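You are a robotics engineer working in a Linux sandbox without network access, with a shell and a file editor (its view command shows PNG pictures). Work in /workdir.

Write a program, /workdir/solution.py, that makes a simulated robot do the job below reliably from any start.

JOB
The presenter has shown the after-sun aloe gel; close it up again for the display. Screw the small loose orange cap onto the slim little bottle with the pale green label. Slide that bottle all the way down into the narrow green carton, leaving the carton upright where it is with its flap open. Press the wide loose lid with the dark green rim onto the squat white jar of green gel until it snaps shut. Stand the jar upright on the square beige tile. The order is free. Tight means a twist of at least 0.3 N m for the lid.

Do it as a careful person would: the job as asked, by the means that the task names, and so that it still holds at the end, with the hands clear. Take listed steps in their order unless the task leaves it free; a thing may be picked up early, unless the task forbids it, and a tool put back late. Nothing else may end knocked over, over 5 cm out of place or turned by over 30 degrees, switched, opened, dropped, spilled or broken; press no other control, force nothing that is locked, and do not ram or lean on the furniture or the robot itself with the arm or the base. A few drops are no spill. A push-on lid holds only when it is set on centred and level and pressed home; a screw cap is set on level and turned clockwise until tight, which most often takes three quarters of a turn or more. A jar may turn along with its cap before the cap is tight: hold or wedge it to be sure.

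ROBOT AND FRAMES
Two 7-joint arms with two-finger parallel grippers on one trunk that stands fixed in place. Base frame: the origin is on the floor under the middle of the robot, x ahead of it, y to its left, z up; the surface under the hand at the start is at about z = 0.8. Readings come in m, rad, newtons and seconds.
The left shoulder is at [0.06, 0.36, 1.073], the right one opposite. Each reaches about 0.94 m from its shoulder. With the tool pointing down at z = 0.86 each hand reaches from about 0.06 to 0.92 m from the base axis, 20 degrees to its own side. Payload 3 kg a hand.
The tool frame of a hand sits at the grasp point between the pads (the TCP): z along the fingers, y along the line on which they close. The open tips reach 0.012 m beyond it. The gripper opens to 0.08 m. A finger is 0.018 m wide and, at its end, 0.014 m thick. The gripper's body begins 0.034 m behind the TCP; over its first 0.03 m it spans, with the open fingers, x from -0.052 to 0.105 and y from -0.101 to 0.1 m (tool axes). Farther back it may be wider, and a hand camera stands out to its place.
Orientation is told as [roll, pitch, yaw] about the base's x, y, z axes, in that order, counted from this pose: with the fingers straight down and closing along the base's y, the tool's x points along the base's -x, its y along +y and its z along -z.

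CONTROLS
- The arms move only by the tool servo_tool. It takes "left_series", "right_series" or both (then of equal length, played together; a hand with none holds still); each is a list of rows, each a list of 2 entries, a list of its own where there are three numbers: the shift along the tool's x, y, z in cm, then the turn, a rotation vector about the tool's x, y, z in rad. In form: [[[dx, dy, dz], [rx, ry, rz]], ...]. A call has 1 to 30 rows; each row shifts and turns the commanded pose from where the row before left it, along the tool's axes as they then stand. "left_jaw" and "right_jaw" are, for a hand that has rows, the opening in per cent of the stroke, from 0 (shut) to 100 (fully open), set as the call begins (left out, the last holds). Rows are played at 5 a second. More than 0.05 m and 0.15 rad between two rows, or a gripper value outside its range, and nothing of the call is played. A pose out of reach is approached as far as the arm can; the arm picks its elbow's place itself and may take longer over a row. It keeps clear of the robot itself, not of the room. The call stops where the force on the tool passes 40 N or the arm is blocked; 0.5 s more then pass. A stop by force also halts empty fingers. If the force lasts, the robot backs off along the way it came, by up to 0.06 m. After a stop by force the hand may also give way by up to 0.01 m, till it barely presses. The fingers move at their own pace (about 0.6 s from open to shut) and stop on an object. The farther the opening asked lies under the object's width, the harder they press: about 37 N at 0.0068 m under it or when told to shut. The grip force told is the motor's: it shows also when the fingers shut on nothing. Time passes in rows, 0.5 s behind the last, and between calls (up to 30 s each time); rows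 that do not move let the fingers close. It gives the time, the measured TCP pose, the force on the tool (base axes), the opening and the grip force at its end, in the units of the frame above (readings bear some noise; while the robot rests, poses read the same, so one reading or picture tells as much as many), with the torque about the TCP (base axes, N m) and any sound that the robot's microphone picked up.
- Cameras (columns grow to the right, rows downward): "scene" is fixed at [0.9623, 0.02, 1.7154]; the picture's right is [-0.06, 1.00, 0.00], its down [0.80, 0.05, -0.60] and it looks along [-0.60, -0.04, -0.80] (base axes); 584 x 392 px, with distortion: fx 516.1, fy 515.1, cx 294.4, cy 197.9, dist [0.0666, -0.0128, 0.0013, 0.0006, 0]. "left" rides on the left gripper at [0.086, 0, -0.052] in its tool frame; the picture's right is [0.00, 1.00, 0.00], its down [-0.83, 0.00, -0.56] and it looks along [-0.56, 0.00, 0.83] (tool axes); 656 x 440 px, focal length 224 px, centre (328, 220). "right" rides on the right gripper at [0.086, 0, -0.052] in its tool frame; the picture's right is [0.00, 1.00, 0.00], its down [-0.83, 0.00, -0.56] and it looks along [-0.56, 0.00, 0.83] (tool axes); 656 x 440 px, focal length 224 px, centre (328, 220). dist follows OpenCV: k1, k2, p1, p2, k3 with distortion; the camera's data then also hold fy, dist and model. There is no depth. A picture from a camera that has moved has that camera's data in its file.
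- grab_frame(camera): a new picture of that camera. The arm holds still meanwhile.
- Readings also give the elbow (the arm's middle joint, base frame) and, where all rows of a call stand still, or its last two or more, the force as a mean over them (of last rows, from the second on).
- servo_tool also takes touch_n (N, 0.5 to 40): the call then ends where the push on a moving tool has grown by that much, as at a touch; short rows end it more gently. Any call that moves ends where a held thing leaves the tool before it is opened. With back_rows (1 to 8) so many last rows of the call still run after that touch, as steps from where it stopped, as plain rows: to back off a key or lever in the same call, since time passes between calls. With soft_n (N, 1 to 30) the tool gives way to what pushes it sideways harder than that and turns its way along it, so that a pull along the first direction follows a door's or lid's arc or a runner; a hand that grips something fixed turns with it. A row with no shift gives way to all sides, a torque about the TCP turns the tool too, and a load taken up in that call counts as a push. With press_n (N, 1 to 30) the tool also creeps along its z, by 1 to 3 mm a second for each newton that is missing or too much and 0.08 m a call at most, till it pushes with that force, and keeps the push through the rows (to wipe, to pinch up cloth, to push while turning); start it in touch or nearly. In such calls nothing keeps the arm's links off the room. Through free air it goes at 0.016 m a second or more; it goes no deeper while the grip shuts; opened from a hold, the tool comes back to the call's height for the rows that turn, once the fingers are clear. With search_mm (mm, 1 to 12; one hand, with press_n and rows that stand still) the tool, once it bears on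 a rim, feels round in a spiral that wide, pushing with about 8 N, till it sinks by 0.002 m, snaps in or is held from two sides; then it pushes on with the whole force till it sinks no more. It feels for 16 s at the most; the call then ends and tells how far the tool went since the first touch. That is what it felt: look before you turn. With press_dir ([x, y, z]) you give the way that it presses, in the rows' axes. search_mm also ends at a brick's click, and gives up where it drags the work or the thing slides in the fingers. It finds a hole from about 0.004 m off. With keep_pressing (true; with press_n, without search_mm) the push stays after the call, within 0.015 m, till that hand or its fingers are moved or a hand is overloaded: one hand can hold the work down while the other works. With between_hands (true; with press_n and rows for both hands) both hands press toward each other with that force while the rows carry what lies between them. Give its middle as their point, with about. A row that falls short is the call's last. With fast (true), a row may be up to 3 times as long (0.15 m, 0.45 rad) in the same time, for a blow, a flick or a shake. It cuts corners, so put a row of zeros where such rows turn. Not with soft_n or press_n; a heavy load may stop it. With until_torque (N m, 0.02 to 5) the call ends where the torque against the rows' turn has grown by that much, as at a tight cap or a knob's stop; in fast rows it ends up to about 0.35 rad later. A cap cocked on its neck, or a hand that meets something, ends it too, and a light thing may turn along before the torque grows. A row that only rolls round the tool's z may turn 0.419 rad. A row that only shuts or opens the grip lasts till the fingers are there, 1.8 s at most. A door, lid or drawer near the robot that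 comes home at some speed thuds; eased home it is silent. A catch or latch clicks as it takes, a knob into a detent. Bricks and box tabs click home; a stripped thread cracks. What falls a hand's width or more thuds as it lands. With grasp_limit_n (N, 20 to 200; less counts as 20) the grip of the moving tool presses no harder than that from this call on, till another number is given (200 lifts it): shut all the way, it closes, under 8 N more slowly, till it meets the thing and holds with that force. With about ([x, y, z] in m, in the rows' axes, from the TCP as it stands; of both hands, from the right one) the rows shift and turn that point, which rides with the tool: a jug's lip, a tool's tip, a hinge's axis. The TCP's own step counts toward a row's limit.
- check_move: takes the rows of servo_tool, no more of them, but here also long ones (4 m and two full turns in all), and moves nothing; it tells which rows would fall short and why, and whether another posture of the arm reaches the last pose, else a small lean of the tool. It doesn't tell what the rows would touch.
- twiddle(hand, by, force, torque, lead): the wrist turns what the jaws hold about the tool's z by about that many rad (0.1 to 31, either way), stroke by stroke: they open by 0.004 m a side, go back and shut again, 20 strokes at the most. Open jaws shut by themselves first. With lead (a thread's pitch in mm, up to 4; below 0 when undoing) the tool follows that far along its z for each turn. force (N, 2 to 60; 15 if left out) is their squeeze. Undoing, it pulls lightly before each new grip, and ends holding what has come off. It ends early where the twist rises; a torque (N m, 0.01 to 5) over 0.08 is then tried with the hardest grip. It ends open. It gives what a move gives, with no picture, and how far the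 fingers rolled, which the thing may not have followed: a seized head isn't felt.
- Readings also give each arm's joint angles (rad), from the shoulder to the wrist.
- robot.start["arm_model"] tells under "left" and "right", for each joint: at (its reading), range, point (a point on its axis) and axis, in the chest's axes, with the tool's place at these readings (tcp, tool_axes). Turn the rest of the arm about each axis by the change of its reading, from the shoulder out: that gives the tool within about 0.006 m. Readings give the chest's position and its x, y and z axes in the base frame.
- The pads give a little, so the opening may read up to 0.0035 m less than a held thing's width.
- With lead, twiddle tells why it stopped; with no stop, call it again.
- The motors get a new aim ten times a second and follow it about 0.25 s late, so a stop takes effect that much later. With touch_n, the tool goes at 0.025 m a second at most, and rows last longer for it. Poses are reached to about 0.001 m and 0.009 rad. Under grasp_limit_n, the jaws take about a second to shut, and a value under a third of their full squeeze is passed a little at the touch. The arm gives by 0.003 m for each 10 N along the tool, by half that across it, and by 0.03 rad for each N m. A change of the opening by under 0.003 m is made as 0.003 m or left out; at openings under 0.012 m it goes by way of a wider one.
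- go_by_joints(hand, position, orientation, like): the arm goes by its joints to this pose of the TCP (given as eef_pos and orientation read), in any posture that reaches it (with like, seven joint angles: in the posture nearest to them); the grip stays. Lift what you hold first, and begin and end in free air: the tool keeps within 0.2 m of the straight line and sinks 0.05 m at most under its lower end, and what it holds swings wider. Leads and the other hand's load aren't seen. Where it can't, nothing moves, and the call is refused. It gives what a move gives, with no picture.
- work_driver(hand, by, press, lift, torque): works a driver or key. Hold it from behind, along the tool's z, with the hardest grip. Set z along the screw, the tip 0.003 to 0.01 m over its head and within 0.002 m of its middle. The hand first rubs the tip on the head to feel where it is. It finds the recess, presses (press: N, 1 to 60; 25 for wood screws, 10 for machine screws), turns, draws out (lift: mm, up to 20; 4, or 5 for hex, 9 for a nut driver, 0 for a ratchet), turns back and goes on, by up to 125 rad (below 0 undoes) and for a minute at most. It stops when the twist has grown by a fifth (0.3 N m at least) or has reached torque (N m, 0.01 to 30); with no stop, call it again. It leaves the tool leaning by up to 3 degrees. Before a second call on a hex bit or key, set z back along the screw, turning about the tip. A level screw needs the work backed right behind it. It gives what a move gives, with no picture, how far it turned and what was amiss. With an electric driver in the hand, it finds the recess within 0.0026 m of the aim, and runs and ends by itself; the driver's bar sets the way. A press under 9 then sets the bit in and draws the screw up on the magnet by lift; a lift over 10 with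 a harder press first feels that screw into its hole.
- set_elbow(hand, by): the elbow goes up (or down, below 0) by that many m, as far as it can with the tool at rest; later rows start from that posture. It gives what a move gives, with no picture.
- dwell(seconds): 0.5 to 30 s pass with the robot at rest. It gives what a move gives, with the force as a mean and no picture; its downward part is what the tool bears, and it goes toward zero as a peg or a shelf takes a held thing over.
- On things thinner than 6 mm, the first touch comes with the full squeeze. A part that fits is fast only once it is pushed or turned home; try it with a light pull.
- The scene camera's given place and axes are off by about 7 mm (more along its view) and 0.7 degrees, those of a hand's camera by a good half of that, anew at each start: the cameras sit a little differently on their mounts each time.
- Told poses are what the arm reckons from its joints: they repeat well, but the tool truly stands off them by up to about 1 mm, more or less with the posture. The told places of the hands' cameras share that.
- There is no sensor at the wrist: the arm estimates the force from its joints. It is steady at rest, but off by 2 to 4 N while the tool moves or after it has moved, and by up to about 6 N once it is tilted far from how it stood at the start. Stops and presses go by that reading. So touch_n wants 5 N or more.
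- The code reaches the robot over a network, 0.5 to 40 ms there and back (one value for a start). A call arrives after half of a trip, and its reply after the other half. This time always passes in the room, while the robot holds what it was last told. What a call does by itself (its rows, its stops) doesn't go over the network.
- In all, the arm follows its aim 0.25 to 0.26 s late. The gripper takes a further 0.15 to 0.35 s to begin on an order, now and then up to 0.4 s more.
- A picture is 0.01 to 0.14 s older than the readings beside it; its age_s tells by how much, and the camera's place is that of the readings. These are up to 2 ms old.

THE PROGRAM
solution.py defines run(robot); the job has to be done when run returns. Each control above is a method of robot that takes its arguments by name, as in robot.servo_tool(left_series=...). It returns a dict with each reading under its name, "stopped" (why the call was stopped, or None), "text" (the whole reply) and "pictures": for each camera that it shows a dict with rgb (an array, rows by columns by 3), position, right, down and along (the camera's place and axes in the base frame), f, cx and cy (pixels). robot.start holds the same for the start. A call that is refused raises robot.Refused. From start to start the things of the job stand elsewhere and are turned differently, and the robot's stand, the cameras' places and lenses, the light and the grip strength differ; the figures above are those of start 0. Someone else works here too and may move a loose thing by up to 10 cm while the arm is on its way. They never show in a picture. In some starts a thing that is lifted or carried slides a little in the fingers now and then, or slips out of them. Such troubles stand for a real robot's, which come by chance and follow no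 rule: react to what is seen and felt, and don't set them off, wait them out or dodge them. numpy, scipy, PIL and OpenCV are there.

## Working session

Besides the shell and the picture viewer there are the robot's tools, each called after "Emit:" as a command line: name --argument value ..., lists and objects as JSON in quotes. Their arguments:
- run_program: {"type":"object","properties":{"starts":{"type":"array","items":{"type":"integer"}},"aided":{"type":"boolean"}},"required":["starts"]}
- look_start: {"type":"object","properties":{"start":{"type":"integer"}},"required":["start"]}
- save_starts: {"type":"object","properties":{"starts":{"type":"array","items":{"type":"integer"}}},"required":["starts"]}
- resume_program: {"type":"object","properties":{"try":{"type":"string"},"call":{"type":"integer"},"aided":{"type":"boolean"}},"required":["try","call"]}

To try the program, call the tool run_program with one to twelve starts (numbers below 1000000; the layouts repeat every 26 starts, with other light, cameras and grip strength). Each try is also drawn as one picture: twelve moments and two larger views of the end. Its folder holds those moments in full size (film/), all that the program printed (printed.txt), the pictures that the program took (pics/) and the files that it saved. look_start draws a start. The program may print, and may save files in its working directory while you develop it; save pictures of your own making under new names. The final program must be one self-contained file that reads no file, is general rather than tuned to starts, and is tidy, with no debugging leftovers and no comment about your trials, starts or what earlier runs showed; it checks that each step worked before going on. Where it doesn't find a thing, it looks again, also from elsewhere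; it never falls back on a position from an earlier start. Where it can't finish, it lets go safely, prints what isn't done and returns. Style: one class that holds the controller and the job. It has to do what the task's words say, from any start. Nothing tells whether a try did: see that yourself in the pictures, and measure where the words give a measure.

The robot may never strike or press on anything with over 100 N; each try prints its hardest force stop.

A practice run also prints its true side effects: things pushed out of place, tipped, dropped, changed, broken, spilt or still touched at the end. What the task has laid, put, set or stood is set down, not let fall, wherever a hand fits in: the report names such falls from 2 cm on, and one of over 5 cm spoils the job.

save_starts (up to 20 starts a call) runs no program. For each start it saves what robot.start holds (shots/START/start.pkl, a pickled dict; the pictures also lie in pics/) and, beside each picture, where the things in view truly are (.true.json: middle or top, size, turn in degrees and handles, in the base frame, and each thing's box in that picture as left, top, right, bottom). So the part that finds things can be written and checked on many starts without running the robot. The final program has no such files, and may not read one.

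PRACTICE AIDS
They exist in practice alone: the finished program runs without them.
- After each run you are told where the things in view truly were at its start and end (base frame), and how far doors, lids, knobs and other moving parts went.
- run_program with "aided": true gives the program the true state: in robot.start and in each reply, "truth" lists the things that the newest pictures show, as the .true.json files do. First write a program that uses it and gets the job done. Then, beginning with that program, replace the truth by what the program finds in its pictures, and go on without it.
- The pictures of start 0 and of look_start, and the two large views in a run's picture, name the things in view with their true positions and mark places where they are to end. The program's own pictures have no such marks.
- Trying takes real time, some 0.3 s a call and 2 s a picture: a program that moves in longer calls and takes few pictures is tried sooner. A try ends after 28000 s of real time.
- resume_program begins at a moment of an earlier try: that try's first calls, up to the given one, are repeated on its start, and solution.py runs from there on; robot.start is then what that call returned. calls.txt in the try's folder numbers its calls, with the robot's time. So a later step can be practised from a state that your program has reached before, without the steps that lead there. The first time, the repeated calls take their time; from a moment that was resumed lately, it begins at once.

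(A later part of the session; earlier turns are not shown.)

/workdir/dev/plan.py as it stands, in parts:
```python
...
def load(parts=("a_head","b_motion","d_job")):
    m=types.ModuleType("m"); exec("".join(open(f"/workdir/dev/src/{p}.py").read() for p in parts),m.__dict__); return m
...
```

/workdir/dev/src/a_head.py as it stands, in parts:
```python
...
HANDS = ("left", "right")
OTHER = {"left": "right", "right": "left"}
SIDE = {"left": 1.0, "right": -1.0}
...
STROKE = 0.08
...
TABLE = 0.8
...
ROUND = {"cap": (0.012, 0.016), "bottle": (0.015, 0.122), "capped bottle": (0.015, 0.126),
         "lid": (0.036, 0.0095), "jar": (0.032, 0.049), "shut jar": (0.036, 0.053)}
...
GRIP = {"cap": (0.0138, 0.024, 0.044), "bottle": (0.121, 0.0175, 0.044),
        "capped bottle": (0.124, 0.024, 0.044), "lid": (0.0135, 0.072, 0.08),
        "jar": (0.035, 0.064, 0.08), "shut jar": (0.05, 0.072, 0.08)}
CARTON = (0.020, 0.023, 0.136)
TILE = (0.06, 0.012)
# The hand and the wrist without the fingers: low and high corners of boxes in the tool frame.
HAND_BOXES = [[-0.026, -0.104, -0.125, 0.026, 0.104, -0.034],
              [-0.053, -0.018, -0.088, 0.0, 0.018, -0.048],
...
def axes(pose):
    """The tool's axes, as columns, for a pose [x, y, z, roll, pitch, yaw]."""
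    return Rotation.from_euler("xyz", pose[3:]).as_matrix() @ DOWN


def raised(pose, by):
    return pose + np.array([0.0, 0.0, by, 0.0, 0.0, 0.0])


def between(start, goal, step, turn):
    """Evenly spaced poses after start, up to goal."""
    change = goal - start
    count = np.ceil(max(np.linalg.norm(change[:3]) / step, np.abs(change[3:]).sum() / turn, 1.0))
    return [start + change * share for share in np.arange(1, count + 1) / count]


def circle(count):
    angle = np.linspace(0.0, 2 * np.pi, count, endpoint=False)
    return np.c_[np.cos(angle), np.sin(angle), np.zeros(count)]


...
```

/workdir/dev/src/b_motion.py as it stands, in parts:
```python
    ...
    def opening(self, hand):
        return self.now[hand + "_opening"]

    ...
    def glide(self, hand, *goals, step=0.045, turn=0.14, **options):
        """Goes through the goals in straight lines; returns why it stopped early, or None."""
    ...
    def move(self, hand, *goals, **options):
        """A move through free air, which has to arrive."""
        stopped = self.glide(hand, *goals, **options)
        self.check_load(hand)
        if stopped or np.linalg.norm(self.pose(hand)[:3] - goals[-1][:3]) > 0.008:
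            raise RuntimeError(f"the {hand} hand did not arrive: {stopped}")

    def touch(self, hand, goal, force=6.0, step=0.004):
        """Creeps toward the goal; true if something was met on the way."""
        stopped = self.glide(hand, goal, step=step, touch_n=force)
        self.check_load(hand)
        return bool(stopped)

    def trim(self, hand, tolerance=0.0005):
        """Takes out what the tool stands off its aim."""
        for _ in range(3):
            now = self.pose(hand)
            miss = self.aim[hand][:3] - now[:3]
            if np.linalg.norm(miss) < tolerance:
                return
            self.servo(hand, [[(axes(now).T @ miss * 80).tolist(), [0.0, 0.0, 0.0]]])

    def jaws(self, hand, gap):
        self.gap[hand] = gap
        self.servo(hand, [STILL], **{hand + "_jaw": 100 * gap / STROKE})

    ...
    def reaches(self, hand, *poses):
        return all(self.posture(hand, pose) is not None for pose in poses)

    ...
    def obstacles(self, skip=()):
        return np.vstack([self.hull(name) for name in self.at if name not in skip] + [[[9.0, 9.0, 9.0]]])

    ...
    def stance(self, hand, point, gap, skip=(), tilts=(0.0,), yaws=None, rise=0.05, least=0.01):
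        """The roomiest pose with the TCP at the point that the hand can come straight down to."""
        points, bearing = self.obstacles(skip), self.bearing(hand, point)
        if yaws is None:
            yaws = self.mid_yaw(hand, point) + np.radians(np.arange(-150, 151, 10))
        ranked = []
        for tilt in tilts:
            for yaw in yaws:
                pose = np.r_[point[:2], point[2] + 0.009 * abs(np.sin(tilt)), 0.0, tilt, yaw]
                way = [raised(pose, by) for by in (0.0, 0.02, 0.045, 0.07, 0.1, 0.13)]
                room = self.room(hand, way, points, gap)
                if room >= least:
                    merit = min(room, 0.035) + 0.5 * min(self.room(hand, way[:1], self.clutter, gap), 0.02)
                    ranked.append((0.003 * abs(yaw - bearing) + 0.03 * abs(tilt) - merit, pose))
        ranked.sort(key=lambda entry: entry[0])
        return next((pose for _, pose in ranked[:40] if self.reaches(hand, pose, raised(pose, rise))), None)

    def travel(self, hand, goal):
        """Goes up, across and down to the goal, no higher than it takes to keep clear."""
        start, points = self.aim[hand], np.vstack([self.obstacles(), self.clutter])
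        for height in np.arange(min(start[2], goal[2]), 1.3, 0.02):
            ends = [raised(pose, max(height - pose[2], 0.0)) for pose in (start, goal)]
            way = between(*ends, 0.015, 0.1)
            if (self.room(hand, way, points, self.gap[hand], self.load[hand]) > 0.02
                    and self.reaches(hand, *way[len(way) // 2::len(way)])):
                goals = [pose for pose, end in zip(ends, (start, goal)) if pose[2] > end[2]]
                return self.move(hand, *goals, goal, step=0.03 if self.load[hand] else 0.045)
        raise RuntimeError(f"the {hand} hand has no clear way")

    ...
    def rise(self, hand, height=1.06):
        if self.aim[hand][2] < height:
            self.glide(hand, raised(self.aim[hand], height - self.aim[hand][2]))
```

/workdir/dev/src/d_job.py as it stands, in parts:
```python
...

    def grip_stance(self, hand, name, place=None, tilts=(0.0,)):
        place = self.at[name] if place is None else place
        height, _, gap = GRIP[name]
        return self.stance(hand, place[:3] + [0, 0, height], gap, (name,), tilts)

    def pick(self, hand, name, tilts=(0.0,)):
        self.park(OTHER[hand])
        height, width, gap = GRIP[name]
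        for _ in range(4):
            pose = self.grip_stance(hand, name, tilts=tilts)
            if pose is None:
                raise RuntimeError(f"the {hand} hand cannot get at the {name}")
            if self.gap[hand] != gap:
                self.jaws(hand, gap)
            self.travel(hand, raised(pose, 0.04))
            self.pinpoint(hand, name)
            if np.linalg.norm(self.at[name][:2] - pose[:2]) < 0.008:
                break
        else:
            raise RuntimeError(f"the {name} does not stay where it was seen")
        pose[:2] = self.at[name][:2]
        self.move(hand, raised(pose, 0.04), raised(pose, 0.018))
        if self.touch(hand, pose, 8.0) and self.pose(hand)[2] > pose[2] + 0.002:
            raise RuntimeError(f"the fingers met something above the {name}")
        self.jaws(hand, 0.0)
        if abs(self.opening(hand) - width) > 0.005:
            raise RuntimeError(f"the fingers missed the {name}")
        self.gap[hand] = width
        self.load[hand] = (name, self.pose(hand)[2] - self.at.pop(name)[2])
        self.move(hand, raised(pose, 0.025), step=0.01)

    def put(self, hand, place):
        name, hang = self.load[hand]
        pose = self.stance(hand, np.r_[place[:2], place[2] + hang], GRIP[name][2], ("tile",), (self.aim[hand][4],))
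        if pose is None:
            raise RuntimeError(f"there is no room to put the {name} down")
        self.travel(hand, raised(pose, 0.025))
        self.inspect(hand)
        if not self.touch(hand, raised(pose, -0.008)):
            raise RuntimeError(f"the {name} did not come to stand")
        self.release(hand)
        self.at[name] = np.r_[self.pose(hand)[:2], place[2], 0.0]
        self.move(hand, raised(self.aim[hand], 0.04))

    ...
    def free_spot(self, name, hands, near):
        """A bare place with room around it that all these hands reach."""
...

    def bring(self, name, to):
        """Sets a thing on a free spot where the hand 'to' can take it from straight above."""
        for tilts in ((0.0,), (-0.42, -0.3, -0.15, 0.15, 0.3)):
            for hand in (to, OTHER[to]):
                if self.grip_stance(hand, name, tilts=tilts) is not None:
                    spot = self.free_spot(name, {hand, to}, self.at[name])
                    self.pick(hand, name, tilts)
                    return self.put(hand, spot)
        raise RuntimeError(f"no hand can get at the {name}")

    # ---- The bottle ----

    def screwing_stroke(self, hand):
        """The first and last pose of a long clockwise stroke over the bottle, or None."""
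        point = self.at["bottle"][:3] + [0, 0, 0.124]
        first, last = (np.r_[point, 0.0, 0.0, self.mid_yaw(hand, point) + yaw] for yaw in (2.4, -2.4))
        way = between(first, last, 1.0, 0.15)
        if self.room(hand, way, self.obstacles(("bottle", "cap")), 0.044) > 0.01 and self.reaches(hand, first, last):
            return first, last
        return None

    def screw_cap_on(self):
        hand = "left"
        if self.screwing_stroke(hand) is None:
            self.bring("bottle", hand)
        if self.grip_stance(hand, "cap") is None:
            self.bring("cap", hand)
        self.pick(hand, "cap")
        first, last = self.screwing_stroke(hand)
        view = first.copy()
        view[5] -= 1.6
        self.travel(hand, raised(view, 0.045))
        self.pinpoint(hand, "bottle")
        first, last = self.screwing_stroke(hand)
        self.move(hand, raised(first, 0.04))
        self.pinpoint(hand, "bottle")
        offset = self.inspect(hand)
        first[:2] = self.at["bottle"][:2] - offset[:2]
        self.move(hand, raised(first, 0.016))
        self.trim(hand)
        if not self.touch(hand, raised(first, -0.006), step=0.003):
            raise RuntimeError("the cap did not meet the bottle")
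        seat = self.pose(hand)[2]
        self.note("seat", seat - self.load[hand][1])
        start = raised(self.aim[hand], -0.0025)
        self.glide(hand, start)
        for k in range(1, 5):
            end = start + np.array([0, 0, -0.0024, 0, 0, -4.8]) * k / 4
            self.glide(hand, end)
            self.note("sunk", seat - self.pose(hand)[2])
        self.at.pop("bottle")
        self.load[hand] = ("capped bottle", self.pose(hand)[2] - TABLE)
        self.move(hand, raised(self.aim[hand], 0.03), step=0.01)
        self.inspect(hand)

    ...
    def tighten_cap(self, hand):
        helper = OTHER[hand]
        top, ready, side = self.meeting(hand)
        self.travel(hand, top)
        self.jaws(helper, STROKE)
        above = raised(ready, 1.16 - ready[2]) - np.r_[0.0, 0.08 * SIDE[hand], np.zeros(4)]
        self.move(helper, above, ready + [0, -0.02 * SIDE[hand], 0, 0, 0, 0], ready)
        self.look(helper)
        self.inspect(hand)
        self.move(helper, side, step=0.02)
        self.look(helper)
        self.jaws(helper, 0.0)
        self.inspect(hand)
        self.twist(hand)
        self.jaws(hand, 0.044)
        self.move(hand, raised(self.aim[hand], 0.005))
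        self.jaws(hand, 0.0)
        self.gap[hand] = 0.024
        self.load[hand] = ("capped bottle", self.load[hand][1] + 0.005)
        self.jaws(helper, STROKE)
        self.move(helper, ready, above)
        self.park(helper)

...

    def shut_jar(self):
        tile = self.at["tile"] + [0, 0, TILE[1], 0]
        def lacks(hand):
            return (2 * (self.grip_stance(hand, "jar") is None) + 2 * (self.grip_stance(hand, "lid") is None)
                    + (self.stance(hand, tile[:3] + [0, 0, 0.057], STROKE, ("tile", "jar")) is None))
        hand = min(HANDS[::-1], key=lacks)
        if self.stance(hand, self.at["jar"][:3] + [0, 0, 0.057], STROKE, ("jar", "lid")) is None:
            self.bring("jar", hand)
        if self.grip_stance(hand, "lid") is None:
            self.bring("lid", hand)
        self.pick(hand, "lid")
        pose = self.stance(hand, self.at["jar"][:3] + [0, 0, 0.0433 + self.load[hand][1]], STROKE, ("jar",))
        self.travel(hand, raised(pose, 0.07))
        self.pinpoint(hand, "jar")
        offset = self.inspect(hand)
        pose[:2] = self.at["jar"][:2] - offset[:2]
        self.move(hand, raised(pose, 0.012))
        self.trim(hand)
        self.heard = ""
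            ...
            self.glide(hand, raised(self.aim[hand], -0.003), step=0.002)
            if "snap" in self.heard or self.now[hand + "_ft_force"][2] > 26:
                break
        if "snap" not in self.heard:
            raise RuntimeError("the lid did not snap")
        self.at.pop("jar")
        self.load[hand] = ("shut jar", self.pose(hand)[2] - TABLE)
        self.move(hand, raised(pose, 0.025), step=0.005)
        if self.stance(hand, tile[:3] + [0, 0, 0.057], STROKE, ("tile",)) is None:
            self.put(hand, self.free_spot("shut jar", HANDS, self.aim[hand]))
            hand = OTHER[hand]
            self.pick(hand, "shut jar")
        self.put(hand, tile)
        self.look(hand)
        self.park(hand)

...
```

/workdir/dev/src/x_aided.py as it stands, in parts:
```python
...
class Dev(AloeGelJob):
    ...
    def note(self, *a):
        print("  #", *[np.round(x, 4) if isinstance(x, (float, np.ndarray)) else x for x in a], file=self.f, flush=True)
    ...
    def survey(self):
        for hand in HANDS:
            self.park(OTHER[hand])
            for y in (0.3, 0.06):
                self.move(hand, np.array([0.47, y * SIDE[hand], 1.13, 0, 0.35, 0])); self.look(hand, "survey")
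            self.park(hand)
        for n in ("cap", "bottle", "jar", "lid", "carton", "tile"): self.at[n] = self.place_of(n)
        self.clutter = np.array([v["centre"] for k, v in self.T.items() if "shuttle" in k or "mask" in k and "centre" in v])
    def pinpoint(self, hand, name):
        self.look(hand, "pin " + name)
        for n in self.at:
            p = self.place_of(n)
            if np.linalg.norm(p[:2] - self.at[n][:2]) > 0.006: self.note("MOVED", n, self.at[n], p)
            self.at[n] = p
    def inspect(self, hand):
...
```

View /workdir/dev/v/a.png

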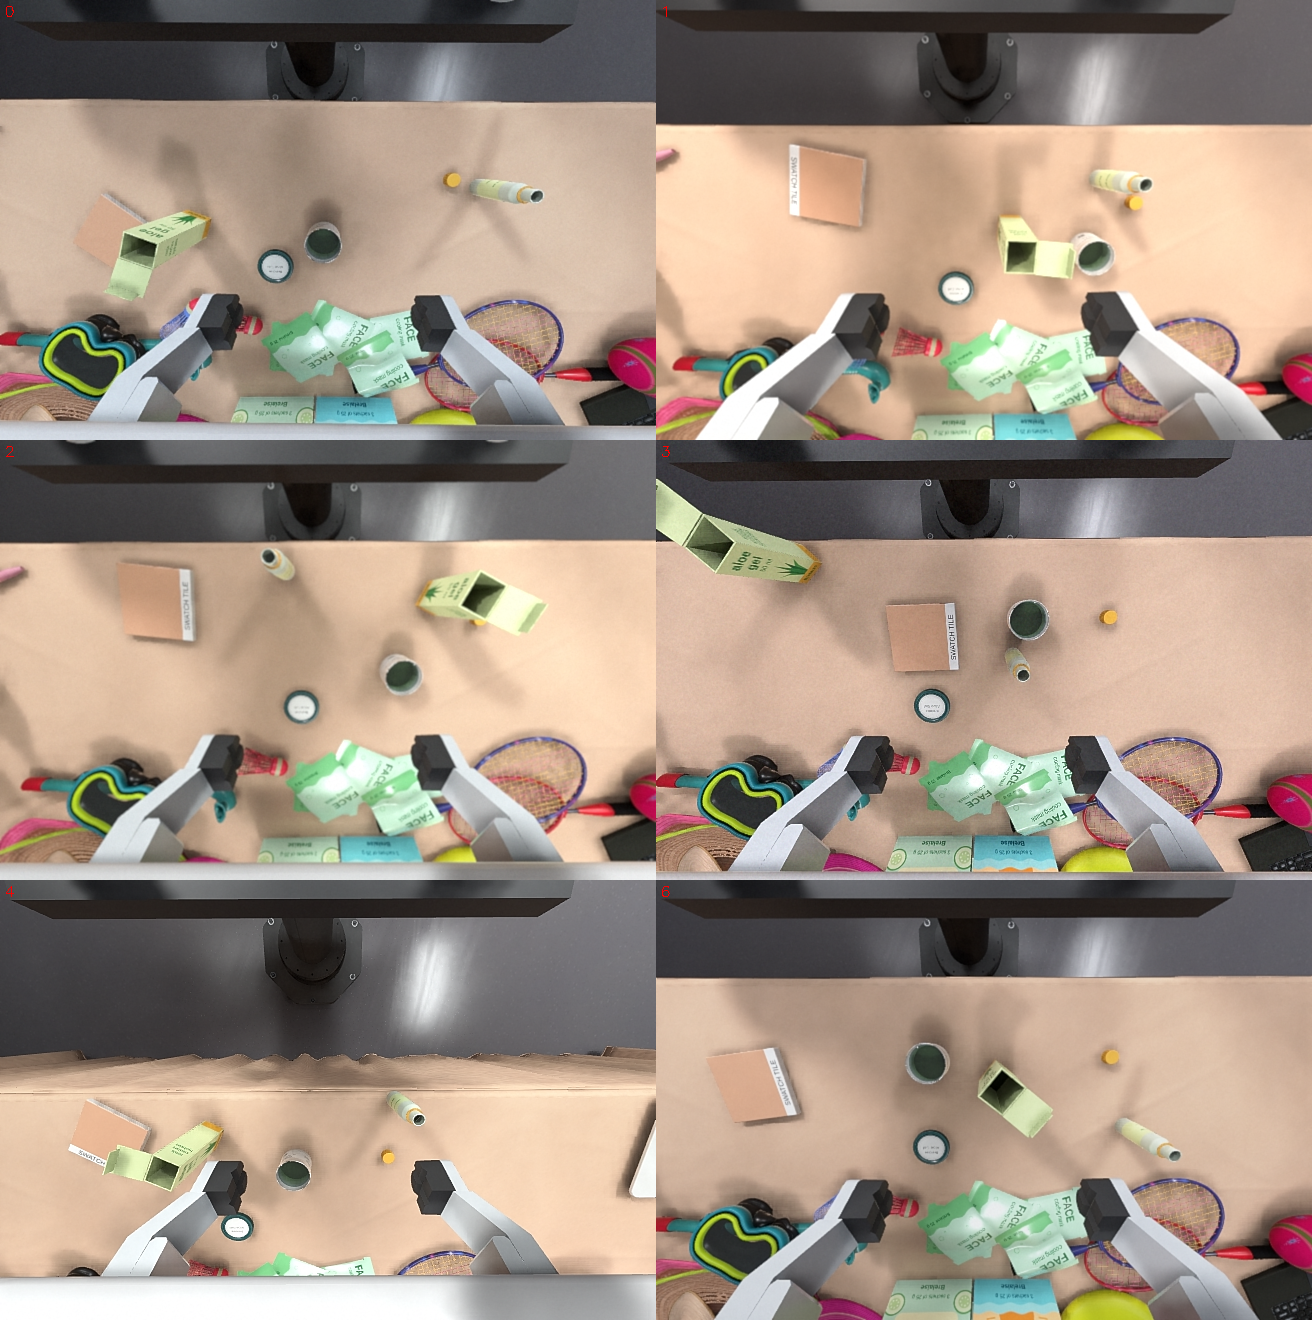

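```bash
cd /workdir/dev; python3 - <<'E'
import re
a=open('src/a_head.py').read()
a=a.replace('''def between(start''','''def backed(pose, by):
    """The pose drawn back along the fingers."""
    return pose - np.r_[by * axes(pose)[:, 2], 0.0, 0.0, 0.0]


def between(start''')
a=a.replace('TILE = (0.06, 0.012)\n','TILE = (0.06, 0.012)\nLEANS = (-0.45, -0.3, -0.15, 0.15, 0.3)\n')
open('src/a_head.py','w').write(a)
b=open('src/b_motion.py').read()
b=b.replace("way = [raised(pose, by) for by in (0.0, 0.02, 0.045, 0.07, 0.1, 0.13)]",
 "way = [backed(pose, by) for by in (0.0, 0.02, 0.045, 0.07, 0.1, 0.13, 0.16)]")
b=b.replace("self.reaches(hand, pose, raised(pose, rise))","self.reaches(hand, pose, backed(pose, rise))")
b=b.replace('''        """Goes up, across and down to the goal, no higher than it takes to keep clear."""
        start, points = self.aim[hand], np.vstack([self.obstacles(), self.clutter])
        for height in np.arange(min(start[2], goal[2]), 1.3, 0.02):
            ends = [raised(pose, max(height - pose[2], 0.0)) for pose in (start, goal)]''','''        """Goes back, across and in to the goal, no higher than it takes to keep clear."""
        start, points = self.aim[hand], np.vstack([self.obstacles(), self.clutter])
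        for height in np.arange(min(start[2], goal[2]), 1.3, 0.02):
            ends = [backed(pose, max(height - pose[2], 0.0)) for pose in (start, goal)]''')
b=b.replace("self.glide(hand, raised(self.aim[hand], height - self.aim[hand][2]))","self.glide(hand, backed(self.aim[hand], height - self.aim[hand][2]))")
i=b.index("    def trim("); j=b.index("    def jaws(")
b=b[:i]+b[j:]
open('src/b_motion.py','w').write(b)
d=open('src/d_job.py').read()
d=d.replace('''            self.travel(hand, raised(pose, 0.04))
            self.pinpoint(hand, name)''','''            self.travel(hand, backed(pose, 0.04))
            self.pinpoint(hand, name)''')
d=d.replace("self.move(hand, raised(pose, 0.04), raised(pose, 0.018))","self.move(hand, backed(pose, 0.04), backed(pose, 0.018))")
d=d.replace('''        self.move(hand, raised(pose, 0.025), step=0.01)

    def put(self, hand, place):
        name, hang = self.load[hand]
        pose = self.stance(hand, np.r_[place[:2], place[2] + hang], GRIP[name][2], ("tile",), (self.aim[hand][4],))
        if pose is None:
            raise RuntimeError(f"there is no room to put the {name} down")
        self.travel(hand, raised(pose, 0.025))''','''        self.move(hand, backed(pose, 0.025), step=0.01)

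    def put(self, hand, place):
        name, hang = self.load[hand]
        pose = self.stance(hand, np.r_[place[:2], place[2] + hang], GRIP[name][2], ("tile",), (self.aim[hand][4],))
        if pose is None:
            raise RuntimeError(f"there is no room to put the {name} down")
        pose[2] = place[2] + hang
        self.travel(hand, backed(pose, 0.025))
        self.move(hand, raised(pose, 0.012))''')
d=d.replace("self.move(hand, raised(self.aim[hand], 0.04))","self.move(hand, backed(self.aim[hand], 0.04))")
i=d.index("    def bring("); j=d.index("    # ---- The bottle")
d=d[:i]+'''    def bring(self, name, to):
        """Sets a thing on a free spot where the hand 'to' can take it from straight above."""
        for tilts in ((0.0,), LEANS):
            for hand in (to, OTHER[to]):
                if self.grip_stance(hand, name, tilts=tilts) is not None:
                    spot = self.free_spot(name, {hand, to}, self.at[name])
                    self.pick(hand, name, tilts)
                    return self.put(hand, spot)
        raise RuntimeError(f"no hand can get at the {name}")

    def lay_open(self, name, hand):
        """Sees to it that the hand can take a thing from straight above."""
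        if self.grip_stance(hand, name) is not None:
            return
        for other in sorted(set(ROUND) & set(self.at) - {name}):
            if self.grip_stance(hand, name, without=other) is not None:
                return self.bring(other, hand)
        self.bring(name, hand)

'''+d[j:]
d=d.replace('''tilts=(0.0,)):
        place = self.at[name] if place is None else place
        height, _, gap = GRIP[name]
        return self.stance(hand, place[:3] + [0, 0, height], gap, (name,), tilts)''','''tilts=(0.0,), without=None):
        place = self.at[name] if place is None else place
        height, _, gap = GRIP[name]
        return self.stance(hand, place[:3] + [0, 0, height], gap, (name, without), tilts)''')
i=d.index('        if self.grip_stance(hand, "cap") is None:'); j=d.index('        self.note("seat"')
d=d[:i]+'''        self.lay_open("cap", hand)
        self.pick(hand, "cap")
        first, last = self.screwing_stroke(hand)
        for back in (3.0, 1.5, 0.0):
            self.travel(hand, raised(first, 0.04) - [0, 0, 0, 0, 0, back])
            self.pinpoint(hand, "bottle")
            first, last = self.screwing_stroke(hand)
        offset = self.inspect(hand)
        first[:2] = self.at["bottle"][:2] - offset[:2]
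        first[2] = TABLE + 0.112 + self.load[hand][1]
        for k in range(16):
            pose = first + np.r_[0.0005 * np.sqrt(k) * np.array([np.cos(2.4 * k), np.sin(2.4 * k)]), np.zeros(4)]
            self.move(hand, raised(self.aim[hand], max(pose[2] + 0.013 - self.aim[hand][2], 0.001)), raised(pose, 0.013))
            if not self.touch(hand, raised(pose, -0.006), step=0.003):
                raise RuntimeError("the cap did not meet the bottle")
            self.note("peck", k, self.pose(hand)[:3] - first[:3])
            if self.pose(hand)[2] < first[2] + 0.003:
                break
        else:
            raise RuntimeError("the cap does not go over the neck")
        seat = self.pose(hand)[2]
'''+d[j:]
d=d.replace('''        for k in range(1, 5):
            end = start + np.array([0, 0, -0.0024, 0, 0, -4.8]) * k / 4
            self.glide(hand, end)
            self.note("sunk", seat - self.pose(hand)[2])''','''        self.glide(hand, start + np.array([0, 0, -0.0024, 0, 0, -4.8]))
        self.note("sunk", seat - self.pose(hand)[2])''')
d=d.replace('''        self.jaws(helper, 0.0)
        self.inspect(hand)
''','''        self.jaws(helper, 0.0)
        if abs(self.opening(helper) - 0.03) > 0.004:
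            raise RuntimeError("the bottle is not between the fingers")
        self.inspect(hand)
''')
d=d.replace("        self.trim(hand)\n","")
d=d.replace('''        if self.grip_stance(hand, "lid") is None:
            self.bring("lid", hand)
''','''        self.lay_open("lid", hand)
''')
d=d.replace('''        if self.stance(hand, tile[:3] + [0, 0, 0.057], STROKE, ("tile",)) is None:
            self.put(hand, self.free_spot("shut jar", HANDS, self.aim[hand]))
            hand = OTHER[hand]
            self.pick(hand, "shut jar")
        self.put(hand, tile)
''','''        if self.tile_spot(hand) is None:
            self.put(hand, self.free_spot("shut jar", HANDS, self.aim[hand]))
            hand = OTHER[hand]
            self.pick(hand, "shut jar")
        self.travel(hand, raised(self.stance(hand, self.tile_spot(hand)[:3] + [0, 0, 0.057], STROKE, ("tile",)), 0.04))
        self.pinpoint(hand, "tile")
        self.put(hand, self.tile_spot(hand))
''')
d=d.replace('''    def shut_jar(self):
        tile = self.at["tile"] + [0, 0, TILE[1], 0]
''','''    def tile_spot(self, hand):
        """A place on the tile, its middle if there is room, where the hand can stand the jar."""
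        for shift in np.vstack([np.zeros(3), 0.012 * circle(6)]):
            place = self.at["tile"] + np.r_[shift[:2], TILE[1], 0.0]
            if self.stance(hand, place[:3] + [0, 0, 0.057], STROKE, ("tile", "jar", "shut jar")) is not None:
                return place
        return None

    def shut_jar(self):
''')
d=d.replace('''(self.stance(hand, tile[:3] + [0, 0, 0.057], STROKE, ("tile", "jar")) is None))''','''(self.tile_spot(hand) is None))''')
open('src/d_job.py','w').write(d)
x=open('src/x_aided.py').read()
x=x.replace("np.array([0.47, y * SIDE[hand], 1.13, 0, 0.35, 0])","np.array([0.55, y * SIDE[hand], 1.13, 0, 0.35, 0])")
open('src/x_aided.py','w').write(x)
E
python3 plan.py | cut -c1-70 | awk '/--/'; cat src/a_head.py src/b_motion.py src/d_job.py src/x_aided.py > ../solution.py
```

```text
0 cap:-- bottle:LR jar:LR lid:LR stroke:LR carton:LR tile:-R cap-b 53 
1 cap:l- bottle:LR jar:LR lid:LR stroke:-- carton:LR tile:LR cap-b 79 
7 cap:LR bottle:LR jar:LR lid:LR stroke:-- carton:LR tile:LR cap-b 100
8 cap:LR bottle:LR jar:LR lid:LR stroke:-- carton:LR tile:LR cap-b 366
9 cap:LR bottle:LR jar:lr lid:LR stroke:-- carton:LR tile:-R cap-b 243
10 cap:LR bottle:LR jar:LR lid:LR stroke:LR carton:LR tile:-- cap-b 18
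11 cap:lR bottle:l- jar:LR lid:lR stroke:-- carton:LR tile:LR cap-b 19
18 cap:-- bottle:LR jar:LR lid:LR stroke:LR carton:LR tile:LR cap-b 75
20 cap:LR bottle:lr jar:LR lid:lR stroke:-- carton:LR tile:LR cap-b 10
22 cap:LR bottle:LR jar:LR lid:LR stroke:-- carton:LR tile:-R cap-b 20
25 cap:lR bottle:LR jar:LR lid:LR stroke:-- carton:LR tile:LR cap-b 13
```

Emit:
run_program --starts '[0,1,2,4,8,9,10,11]' --aided true

```text
start 0: the program ran to its end; ended at 152 s after 103 calls; force stops 0; side effects: none; picture: runs/009_start0/film.png
truly, at the start (base frame, m): aloe gel bottle middle [0.443, 0.331, 0.861], turned -92.0 degrees; gel carton top [0.515, -0.185, 0.802], turned -111.0 degrees; aloe gel jar middle [0.54, 0.054, 0.825], turned -62.0 degrees; swatch tile middle [0.542, -0.335, 0.806], turned 140.0 degrees; gel carton tuck flap middle [0.569, -0.206, 0.95], turned to 19.5 degrees (shut 0.0, open 80.0); gel carton lid middle [0.552, -0.2, 0.94], turned to 170.0 degrees (shut 0.0, open 170.0); gel carton middle [0.515, -0.185, 0.868], turned -111.0 degrees; blue shuttlecock middle [0.705, -0.218, 0.821], turned 25.0 degrees; pink shuttlecock middle [0.718, -0.116, 0.821], turned -41.0 degrees; lid middle [0.6, -0.04, 0.805], turned -90.0 degrees; lid middle [0.43, 0.28, 0.808], turned -90.0 degrees; diving mask middle [0.767, -0.386, 0.85], turned -90.0 degrees; face mask box lid middle [0.954, -0.055, 1.005], turned to -0.0 degrees (shut 0.0, open 170.0); face mask sachet middle [0.798, 0.01, 0.807]; snorkel middle [0.786, -0.396, 0.824], turned -90.0 degrees; face mask sachet middle [0.8, 0.01, 0.802]
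truly, at the end (base frame, m): aloe gel bottle middle [0.517, -0.184, 0.863], turned 57.0 degrees; gel carton top [0.515, -0.185, 0.802], turned -111.0 degrees; aloe gel jar middle [0.54, -0.334, 0.837], turned -49.0 degrees; swatch tile middle [0.542, -0.335, 0.806], turned 140.0 degrees; water mist bottle trigger middle [0.53, -0.619, 0.98], turned to -0.0 degrees (shut 0.0, open 20.0); water mist bottle middle [0.53, -0.65, 0.912], turned -90.0 degrees; makeup brush middle [0.37, -0.58, 0.816], turned -70.0 degrees
truly, parts that move: gel carton tuck flap turns from 0 (shut) to 80 (open) degrees: 19.5 at the start, 19.5 to 19.7 on the way, 19.7 at the end; gel carton lid turns from 0 (shut) to 170 (open) degrees: 170 at the start, 170 to 170 on the way, 170 at the end; face mask box lid turns from 0 (shut) to 170 (open) degrees: -0 at the start, -0 to -0 on the way, -0 at the end; water mist bottle trigger turns from 0 (shut) to 20 (open) degrees: -0 at the start, -0 to -0 on the way, -0 at the end; body mask box lid turns from 0 (shut) to 170 (open) degrees: -0 at the start, -0 to -0 on the way, -0 at the end

start 1: the program ran to its end; ended at 141 s after 102 calls; force stops 0; side effects: gel jar/cap is still touched; picture: runs/009_start1/film.png
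truly, at the start (base frame, m): aloe gel bottle middle [0.438, 0.263, 0.861], turned 27.0 degrees; gel carton top [0.527, 0.11, 0.802], turned -2.0 degrees; aloe gel jar middle [0.568, 0.254, 0.825], turned 178.0 degrees; swatch tile middle [0.452, -0.205, 0.806], turned -11.0 degrees; gel carton lid middle [0.529, 0.15, 0.94], turned to 170.0 degrees (shut 0.0, open 170.0); lid middle [0.48, 0.33, 0.808], turned -90.0 degrees; gel carton tuck flap middle [0.529, 0.168, 0.95], turned to 19.5 degrees (shut 0.0, open 80.0); gel carton middle [0.527, 0.11, 0.868], turned -2.0 degrees; lid middle [0.65, 0.01, 0.805], turned -90.0 degrees; pink shuttlecock middle [0.768, -0.066, 0.821], turned -41.0 degrees; blue shuttlecock middle [0.755, -0.168, 0.821], turned 25.0 degrees; blue badminton racket middle [0.861, 0.384, 0.814], turned 110.0 degrees; face mask sachet middle [0.82, 0.252, 0.802]
truly, at the end (base frame, m): gel carton top [0.529, 0.111, 0.802], turned 0.0 degrees; aloe gel jar middle [0.569, 0.255, 0.825], turned 179.0 degrees; swatch tile middle [0.452, -0.205, 0.806], turned -11.0 degrees; lid middle [0.573, 0.254, 0.853], turned -81.0 degrees; gel carton tuck flap middle [0.529, 0.169, 0.95], turned to 19.8 degrees (shut 0.0, open 80.0); gel carton lid middle [0.529, 0.151, 0.94], turned to 170.0 degrees (shut 0.0, open 170.0); gel carton middle [0.529, 0.111, 0.868], turned 0.0 degrees; face mask sachet middle [0.82, 0.252, 0.802]; face mask sachet middle [0.812, 0.135, 0.804]; face mask sachet middle [0.885, 0.222, 0.814]; blue badminton racket middle [0.861, 0.384, 0.814], turned 110.0 degrees; face mask sachet middle [0.848, 0.06, 0.807]; face mask sachet middle [0.85, 0.06, 0.802]; body mask box middle [1.004, 0.174, 0.902], turned -91.0 degrees
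truly, parts that move: gel carton lid turns from 0 (shut) to 170 (open) degrees: 170 at the start, 170 to 170 on the way, 170 at the end; gel carton tuck flap turns from 0 (shut) to 80 (open) degrees: 19.5 at the start, 19.5 to 19.8 on the way, 19.8 at the end; water mist bottle trigger turns from 0 (shut) to 20 (open) degrees: -0 at the start, -0 to -0 on the way, -0 at the end
FAILED the lid did not snap

start 2: the program ran to its end; ended at 138 s after 92 calls; force stops 1, the hardest at 40 N; side effects: gel box tipped; gel box was pushed out of place; picture: runs/009_start2/film.png
truly, at the start (base frame, m): aloe gel bottle middle [0.348, -0.008, 0.861], turned -176.0 degrees; gel carton top [0.395, 0.246, 0.802], turned -26.0 degrees; aloe gel jar middle [0.526, 0.191, 0.825], turned 179.0 degrees; swatch tile middle [0.4, -0.232, 0.806], turned 174.0 degrees; gel carton tuck flap middle [0.42, 0.298, 0.95], turned to 19.5 degrees (shut 0.0, open 80.0); gel carton lid middle [0.413, 0.282, 0.94], turned to 170.0 degrees (shut 0.0, open 170.0); gel carton middle [0.395, 0.246, 0.868], turned -26.0 degrees; lid middle [0.43, 0.33, 0.808], turned -90.0 degrees; blue shuttlecock middle [0.705, -0.168, 0.821], turned 25.0 degrees; lid middle [0.6, 0.01, 0.805], turned -90.0 degrees; pink shuttlecock middle [0.718, -0.066, 0.821], turned -41.0 degrees; diving mask middle [0.767, -0.336, 0.85], turned -90.0 degrees; face mask sachet middle [0.77, 0.252, 0.802]; face mask sachet middle [0.798, 0.06, 0.807]; blue badminton racket middle [0.811, 0.384, 0.814], turned 110.0 degrees; face mask box lid middle [0.954, -0.005, 1.005], turned to -0.0 degrees (shut 0.0, open 170.0)
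truly, at the end (base frame, m): aloe gel bottle middle [0.373, 0.28, 0.866], turned 118.0 degrees; gel carton top [0.397, 0.249, 0.816], turned -15.0 degrees; aloe gel jar middle [0.526, 0.191, 0.825], turned 179.0 degrees; swatch tile middle [0.4, -0.232, 0.806], turned 174.0 degrees; gel carton lid middle [0.371, 0.346, 0.919], turned to 170.0 degrees (shut 0.0, open 170.0); gel carton tuck flap middle [0.375, 0.366, 0.922], turned to 19.7 degrees (shut 0.0, open 80.0); gel carton middle [0.377, 0.279, 0.871], turned -15.0 degrees; lid middle [0.357, 0.309, 0.911], turned 50.0 degrees; face mask sachet middle [0.77, 0.252, 0.802]; lid middle [0.6, 0.01, 0.805], turned -90.0 degrees; blue badminton racket middle [0.811, 0.384, 0.814], turned 110.0 degrees; face mask sachet middle [0.762, 0.135, 0.804]; face mask sachet middle [0.835, 0.222, 0.814]; face mask sachet middle [0.798, 0.06, 0.807]; face mask sachet middle [0.8, 0.06, 0.802]
truly, parts that move: gel carton tuck flap turns from 0 (shut) to 80 (open) degrees: 19.5 at the start, 19.5 to 19.7 on the way, 19.7 at the end; gel carton lid turns from 0 (shut) to 170 (open) degrees: 170 at the start, 170 to 170 on the way, 170 at the end; face mask box lid turns from 0 (shut) to 170 (open) degrees: -0 at the start, -0 to -0 on the way, -0 at the end; body mask box lid turns from 0 (shut) to 170 (open) degrees: -0 at the start, -0 to -0 on the way, -0 at the end; water mist bottle trigger turns from 0 (shut) to 20 (open) degrees: -0 at the start, -0 to -0 on the way, -0 at the end
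FAILED the right hand did not arrive: None

start 4: the program ran to its end; ended at 113 s after 70 calls; force stops 0; side effects: none; picture: runs/009_start4/film.png
truly, at the start (base frame, m): aloe gel bottle middle [0.512, 0.186, 0.861], turned 9.0 degrees; gel carton top [0.583, -0.171, 0.802], turned 152.0 degrees; aloe gel jar middle [0.646, -0.004, 0.825], turned -166.0 degrees; swatch tile middle [0.589, -0.365, 0.806], turned 58.0 degrees; gel carton tuck flap middle [0.556, -0.222, 0.95], turned to 19.5 degrees (shut 0.0, open 80.0); gel carton lid middle [0.564, -0.207, 0.94], turned to 170.0 degrees (shut 0.0, open 170.0); gel carton middle [0.583, -0.171, 0.868], turned 152.0 degrees; lid middle [0.63, 0.18, 0.808], turned -90.0 degrees; lid middle [0.8, -0.14, 0.805], turned -90.0 degrees; blue shuttlecock middle [0.904, -0.318, 0.821], turned 25.0 degrees
truly, at the end (base frame, m): gel carton top [0.584, -0.169, 0.802], turned 153.0 degrees; aloe gel jar middle [0.646, -0.004, 0.825], turned -166.0 degrees; swatch tile middle [0.589, -0.365, 0.806], turned 58.0 degrees; lid middle [0.8, -0.14, 0.805], turned -90.0 degrees; pink shuttlecock middle [0.918, -0.216, 0.821], turned -41.0 degrees; blue shuttlecock middle [0.904, -0.318, 0.821], turned 25.0 degrees; face mask sachet middle [0.998, -0.09, 0.807]; gel carton middle [0.584, -0.169, 0.868], turned 153.0 degrees; face mask sachet middle [0.962, -0.015, 0.804]; face mask sachet middle [1.0, -0.09, 0.802]; face mask sachet middle [0.97, 0.102, 0.802]; face mask sachet middle [1.035, 0.072, 0.814]; face mask box middle [1.154, -0.155, 0.902], turned -89.0 degrees; snorkel middle [0.986, -0.496, 0.824], turned -90.0 degrees; diving mask middle [0.966, -0.486, 0.85], turned -90.0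 degrees; face mask box lid middle [1.154, -0.155, 1.005], turned to -0.0 degrees (shut 0.0, open 170.0)
truly, parts that move: gel carton tuck flap turns from 0 (shut) to 80 (open) degrees: 19.5 at the start, 19.5 to 19.7 on the way, 19.7 at the end; gel carton lid turns from 0 (shut) to 170 (open) degrees: 170 at the start, 170 to 170 on the way, 170 at the end; face mask box lid turns from 0 (shut) to 170 (open) degrees: -0 at the start, -0 to -0 on the way, -0 at the end
FAILED the right hand did not arrive: None

start 8: the program ran to its end; ended at 147 s after 99 calls; force stops 0; side effects: gel jar/cap is still touched; picture: runs/009_start8/film.png
truly, at the start (base frame, m): aloe gel bottle middle [0.445, -0.084, 0.861], turned -64.0 degrees; gel carton top [0.415, 0.065, 0.802], turned 174.0 degrees; aloe gel jar middle [0.431, 0.153, 0.825], turned 28.0 degrees; swatch tile middle [0.597, -0.199, 0.806], turned -24.0 degrees; lid middle [0.48, 0.28, 0.808], turned -90.0 degrees; gel carton tuck flap middle [0.409, 0.008, 0.95], turned to 19.5 degrees (shut 0.0, open 80.0); gel carton lid middle [0.411, 0.025, 0.94], turned to 170.0 degrees (shut 0.0, open 170.0); lid middle [0.65, -0.04, 0.805], turned -90.0 degrees; blue shuttlecock middle [0.755, -0.218, 0.821], turned 25.0 degrees; gel carton middle [0.415, 0.065, 0.868], turned 174.0 degrees; pink shuttlecock middle [0.768, -0.116, 0.821], turned -41.0 degrees; face mask sachet middle [0.82, 0.202, 0.802]; blue badminton racket middle [0.861, 0.334, 0.814], turned 110.0 degrees; face mask sachet middle [0.812, 0.085, 0.804]; face mask sachet middle [0.885, 0.172, 0.814]; diving mask middle [0.817, -0.386, 0.85], turned -90.0 degrees
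truly, at the end (base frame, m): gel carton top [0.415, 0.067, 0.802], turned 175.0 degrees; aloe gel jar middle [0.433, 0.153, 0.826], turned 28.0 degrees; swatch tile middle [0.597, -0.199, 0.806], turned -24.0 degrees; lid middle [0.434, 0.153, 0.849], turned -83.0 degrees; gel carton middle [0.415, 0.067, 0.868], turned 175.0 degrees; lid middle [0.418, 0.068, 0.92], turned -149.0 degrees; gel carton lid middle [0.412, 0.027, 0.94], turned to 170.0 degrees (shut 0.0, open 170.0); gel carton tuck flap middle [0.41, 0.009, 0.95], turned to 19.6 degrees (shut 0.0, open 80.0); face mask sachet middle [0.812, 0.085, 0.804]; face mask sachet middle [0.82, 0.202, 0.802]; pink shuttlecock middle [0.768, -0.116, 0.821], turned -41.0 degrees; face mask sachet middle [0.848, 0.01, 0.807]; face mask sachet middle [0.85, 0.01, 0.802]
truly, parts that move: gel carton tuck flap turns from 0 (shut) to 80 (open) degrees: 19.5 at the start, 19.5 to 19.6 on the way, 19.6 at the end; gel carton lid turns from 0 (shut) to 170 (open) degrees: 170 at the start, 170 to 170 on the way, 170 at the end; water mist bottle trigger turns from 0 (shut) to 20 (open) degrees: -0 at the start, -0 to -0 on the way, -0 at the end
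FAILED the lid did not snap

start 9: the program ran to its end; ended at 169 s after 119 calls; force stops 0; side effects: none; picture: runs/009_start9/film.png
truly, at the start (base frame, m): aloe gel bottle middle [0.53, 0.058, 0.861], turned 23.0 degrees; gel carton top [0.491, 0.218, 0.802], turned -120.0 degrees; aloe gel jar middle [0.57, 0.13, 0.825], turned 96.0 degrees; swatch tile middle [0.549, -0.299, 0.806], turned 111.0 degrees; gel carton lid middle [0.526, 0.198, 0.94], turned to 170.0 degrees (shut 0.0, open 170.0); gel carton tuck flap middle [0.541, 0.189, 0.95], turned to 19.5 degrees (shut 0.0, open 80.0); gel carton middle [0.491, 0.218, 0.868], turned -120.0 degrees; blue shuttlecock middle [0.705, -0.218, 0.821], turned 25.0 degrees; lid middle [0.43, 0.28, 0.808], turned -90.0 degrees; pink shuttlecock middle [0.718, -0.116, 0.821], turned -41.0 degrees; lid middle [0.6, -0.04, 0.805], turned -90.0 degrees; diving mask middle [0.767, -0.386, 0.85], turned -90.0 degrees; snorkel middle [0.786, -0.396, 0.824], turned -90.0 degrees; face mask box lid middle [0.954, -0.055, 1.005], turned to -0.0 degrees (shut 0.0, open 170.0); water mist bottle trigger middle [0.53, -0.619, 0.98], turned to -0.0 degrees (shut 0.0, open 20.0); face mask sachet middle [0.798, 0.01, 0.807]
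truly, at the end (base frame, m): aloe gel jar middle [0.548, -0.3, 0.837], turned 29.0 degrees; swatch tile middle [0.549, -0.299, 0.806], turned 111.0 degrees; water mist bottle trigger middle [0.53, -0.619, 0.98], turned to -0.0 degrees (shut 0.0, open 20.0); water mist bottle middle [0.53, -0.65, 0.912], turned -90.0 degrees; makeup brush middle [0.37, -0.58, 0.816], turned -70.0 degrees
truly, parts that move: gel carton lid turns from 0 (shut) to 170 (open) degrees: 170 at the start, 170 to 170 on the way, 170 at the end; gel carton tuck flap turns from 0 (shut) to 80 (open) degrees: 19.5 at the start, 19.5 to 19.5 on the way, 19.5 at the end; face mask box lid turns from 0 (shut) to 170 (open) degrees: -0 at the start, -0 to -0 on the way, -0 at the end; water mist bottle trigger turns from 0 (shut) to 20 (open) degrees: -0 at the start, -0 to -0 on the way, -0 at the end

start 10: the program ran to its end; ended at 139 s after 91 calls; force stops 0; side effects: none; picture: runs/009_start10/film.png
truly, at the start (base frame, m): aloe gel bottle middle [0.582, 0.23, 0.861], turned -16.0 degrees; gel carton top [0.422, -0.04, 0.802], turned -154.0 degrees; aloe gel jar middle [0.382, 0.137, 0.825], turned -136.0 degrees; swatch tile middle [0.472, -0.147, 0.806], turned -84.0 degrees; gel carton tuck flap middle [0.447, -0.092, 0.95], turned to 19.5 degrees (shut 0.0, open 80.0); blue shuttlecock middle [0.705, -0.168, 0.821], turned 25.0 degrees; gel carton lid middle [0.44, -0.076, 0.94], turned to 170.0 degrees (shut 0.0, open 170.0); pink shuttlecock middle [0.718, -0.066, 0.821], turned -41.0 degrees; diving mask middle [0.767, -0.336, 0.85], turned -90.0 degrees; lid middle [0.43, 0.33, 0.808], turned -90.0 degrees; snorkel middle [0.786, -0.346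, 0.824], turned -90.0 degrees; lid middle [0.6, 0.01, 0.805], turned -90.0 degrees; gel carton middle [0.422, -0.04, 0.868], turned -154.0 degrees; face mask box lid middle [0.954, -0.005, 1.005], turned to -0.0 degrees (shut 0.0, open 170.0); face mask sachet middle [0.798, 0.06, 0.807]; face mask box middle [0.954, -0.005, 0.902], turned -89.0 degrees
truly, at the end (base frame, m): aloe gel bottle middle [0.42, -0.036, 0.863], turned 145.0 degrees; gel carton top [0.421, -0.038, 0.802], turned -153.0 degrees; aloe gel jar middle [0.482, -0.147, 0.837], turned -46.0 degrees; swatch tile middle [0.472, -0.147, 0.806], turned -84.0 degrees; water mist bottle trigger middle [0.53, -0.569, 0.98], turned to -0.0 degrees (shut 0.0, open 20.0); water mist bottle middle [0.53, -0.6, 0.912], turned -90.0 degrees; makeup brush middle [0.37, -0.53, 0.816], turned -70.0 degrees
truly, parts that move: gel carton tuck flap turns from 0 (shut) to 80 (open) degrees: 19.5 at the start, 19.5 to 19.7 on the way, 19.7 at the end; gel carton lid turns from 0 (shut) to 170 (open) degrees: 170 at the start, 170 to 170 on the way, 170 at the end; face mask box lid turns from 0 (shut) to 170 (open) degrees: -0 at the start, -0 to -0 on the way, -0 at the end; water mist bottle trigger turns from 0 (shut) to 20 (open) degrees: -0 at the start, -0 to -0 on the way, -0 at the end; body mask box lid turns from 0 (shut) to 170 (open) degrees: -0 at the start, -0 to -0 on the way, -0 at the end

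start 11: the program ran to its end; ended at 152 s after 100 calls; force stops 0; side effects: gel bottle/cap is still touched; gel box lid is still touched; picture: runs/009_start11/film.png
truly, at the start (base frame, m): aloe gel bottle middle [0.454, 0.102, 0.861], turned 104.0 degrees; gel carton top [0.413, 0.043, 0.802], turned -74.0 degrees; aloe gel jar middle [0.532, 0.264, 0.825], turned 165.0 degrees; swatch tile middle [0.342, -0.066, 0.806], turned -174.0 degrees; gel carton tuck flap middle [0.469, 0.058, 0.95], turned to 19.5 degrees (shut 0.0, open 80.0); gel carton lid middle [0.452, 0.054, 0.94], turned to 170.0 degrees (shut 0.0, open 170.0); lid middle [0.38, 0.28, 0.808], turned -90.0 degrees; lid middle [0.55, -0.04, 0.805], turned -90.0 degrees; gel carton middle [0.413, 0.043, 0.868], turned -74.0 degrees; pink shuttlecock middle [0.668, -0.116, 0.821], turned -41.0 degrees; blue shuttlecock middle [0.655, -0.218, 0.821], turned 25.0 degrees; blue badminton racket middle [0.761, 0.334, 0.814], turned 110.0 degrees; face mask sachet middle [0.72, 0.202, 0.802]; face mask box lid middle [0.904, -0.055, 1.005], turned to -0.0 degrees (shut 0.0, open 170.0); face mask sachet middle [0.748, 0.01, 0.807]; face mask sachet middle [0.75, 0.01, 0.802]
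truly, at the end (base frame, m): aloe gel bottle middle [0.408, 0.04, 0.882], turned 23.0 degrees; gel carton top [0.41, 0.041, 0.802], turned -77.0 degrees; aloe gel jar middle [0.532, 0.264, 0.825], turned 165.0 degrees; swatch tile middle [0.342, -0.066, 0.806], turned -174.0 degrees; lid middle [0.409, 0.041, 0.939], turned -52.0 degrees; gel carton lid middle [0.449, 0.05, 0.94], turned to 170.0 degrees (shut 0.0, open 170.0); gel carton tuck flap middle [0.466, 0.054, 0.95], turned to 19.8 degrees (shut 0.0, open 80.0); gel carton middle [0.41, 0.041, 0.868], turned -77.0 degrees; lid middle [0.55, -0.04, 0.805], turned -90.0 degrees; water mist bottle trigger middle [0.48, -0.619, 0.98], turned to -0.0 degrees (shut 0.0, open 20.0); pink shuttlecock middle [0.668, -0.116, 0.821], turned -41.0 degrees; face mask sachet middle [0.712, 0.085, 0.804]; water mist bottle middle [0.48, -0.65, 0.912], turned -90.0 degrees; face mask sachet middle [0.748, 0.01, 0.807]; face mask sachet middle [0.75, 0.01, 0.802]; blue shuttlecock middle [0.655, -0.218, 0.821], turned 25.0 degrees
truly, parts that move: gel carton tuck flap turns from 0 (shut) to 80 (open) degrees: 19.5 at the start, 19.5 to 19.8 on the way, 19.8 at the end; gel carton lid turns from 0 (shut) to 170 (open) degrees: 170 at the start, 170 to 170 on the way, 170 at the end; face mask box lid turns from 0 (shut) to 170 (open) degrees: -0 at the start, -0 to -0 on the way, -0 at the end; body mask box lid turns from 0 (shut) to 170 (open) degrees: -0 at the start, -0 to -0 on the way, -0 at the end; water mist bottle trigger turns from 0 (shut) to 20 (open) degrees: -0 at the start, -0 to -0 on the way, -0 at the end
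FAILED the bottle caught on the carton
```

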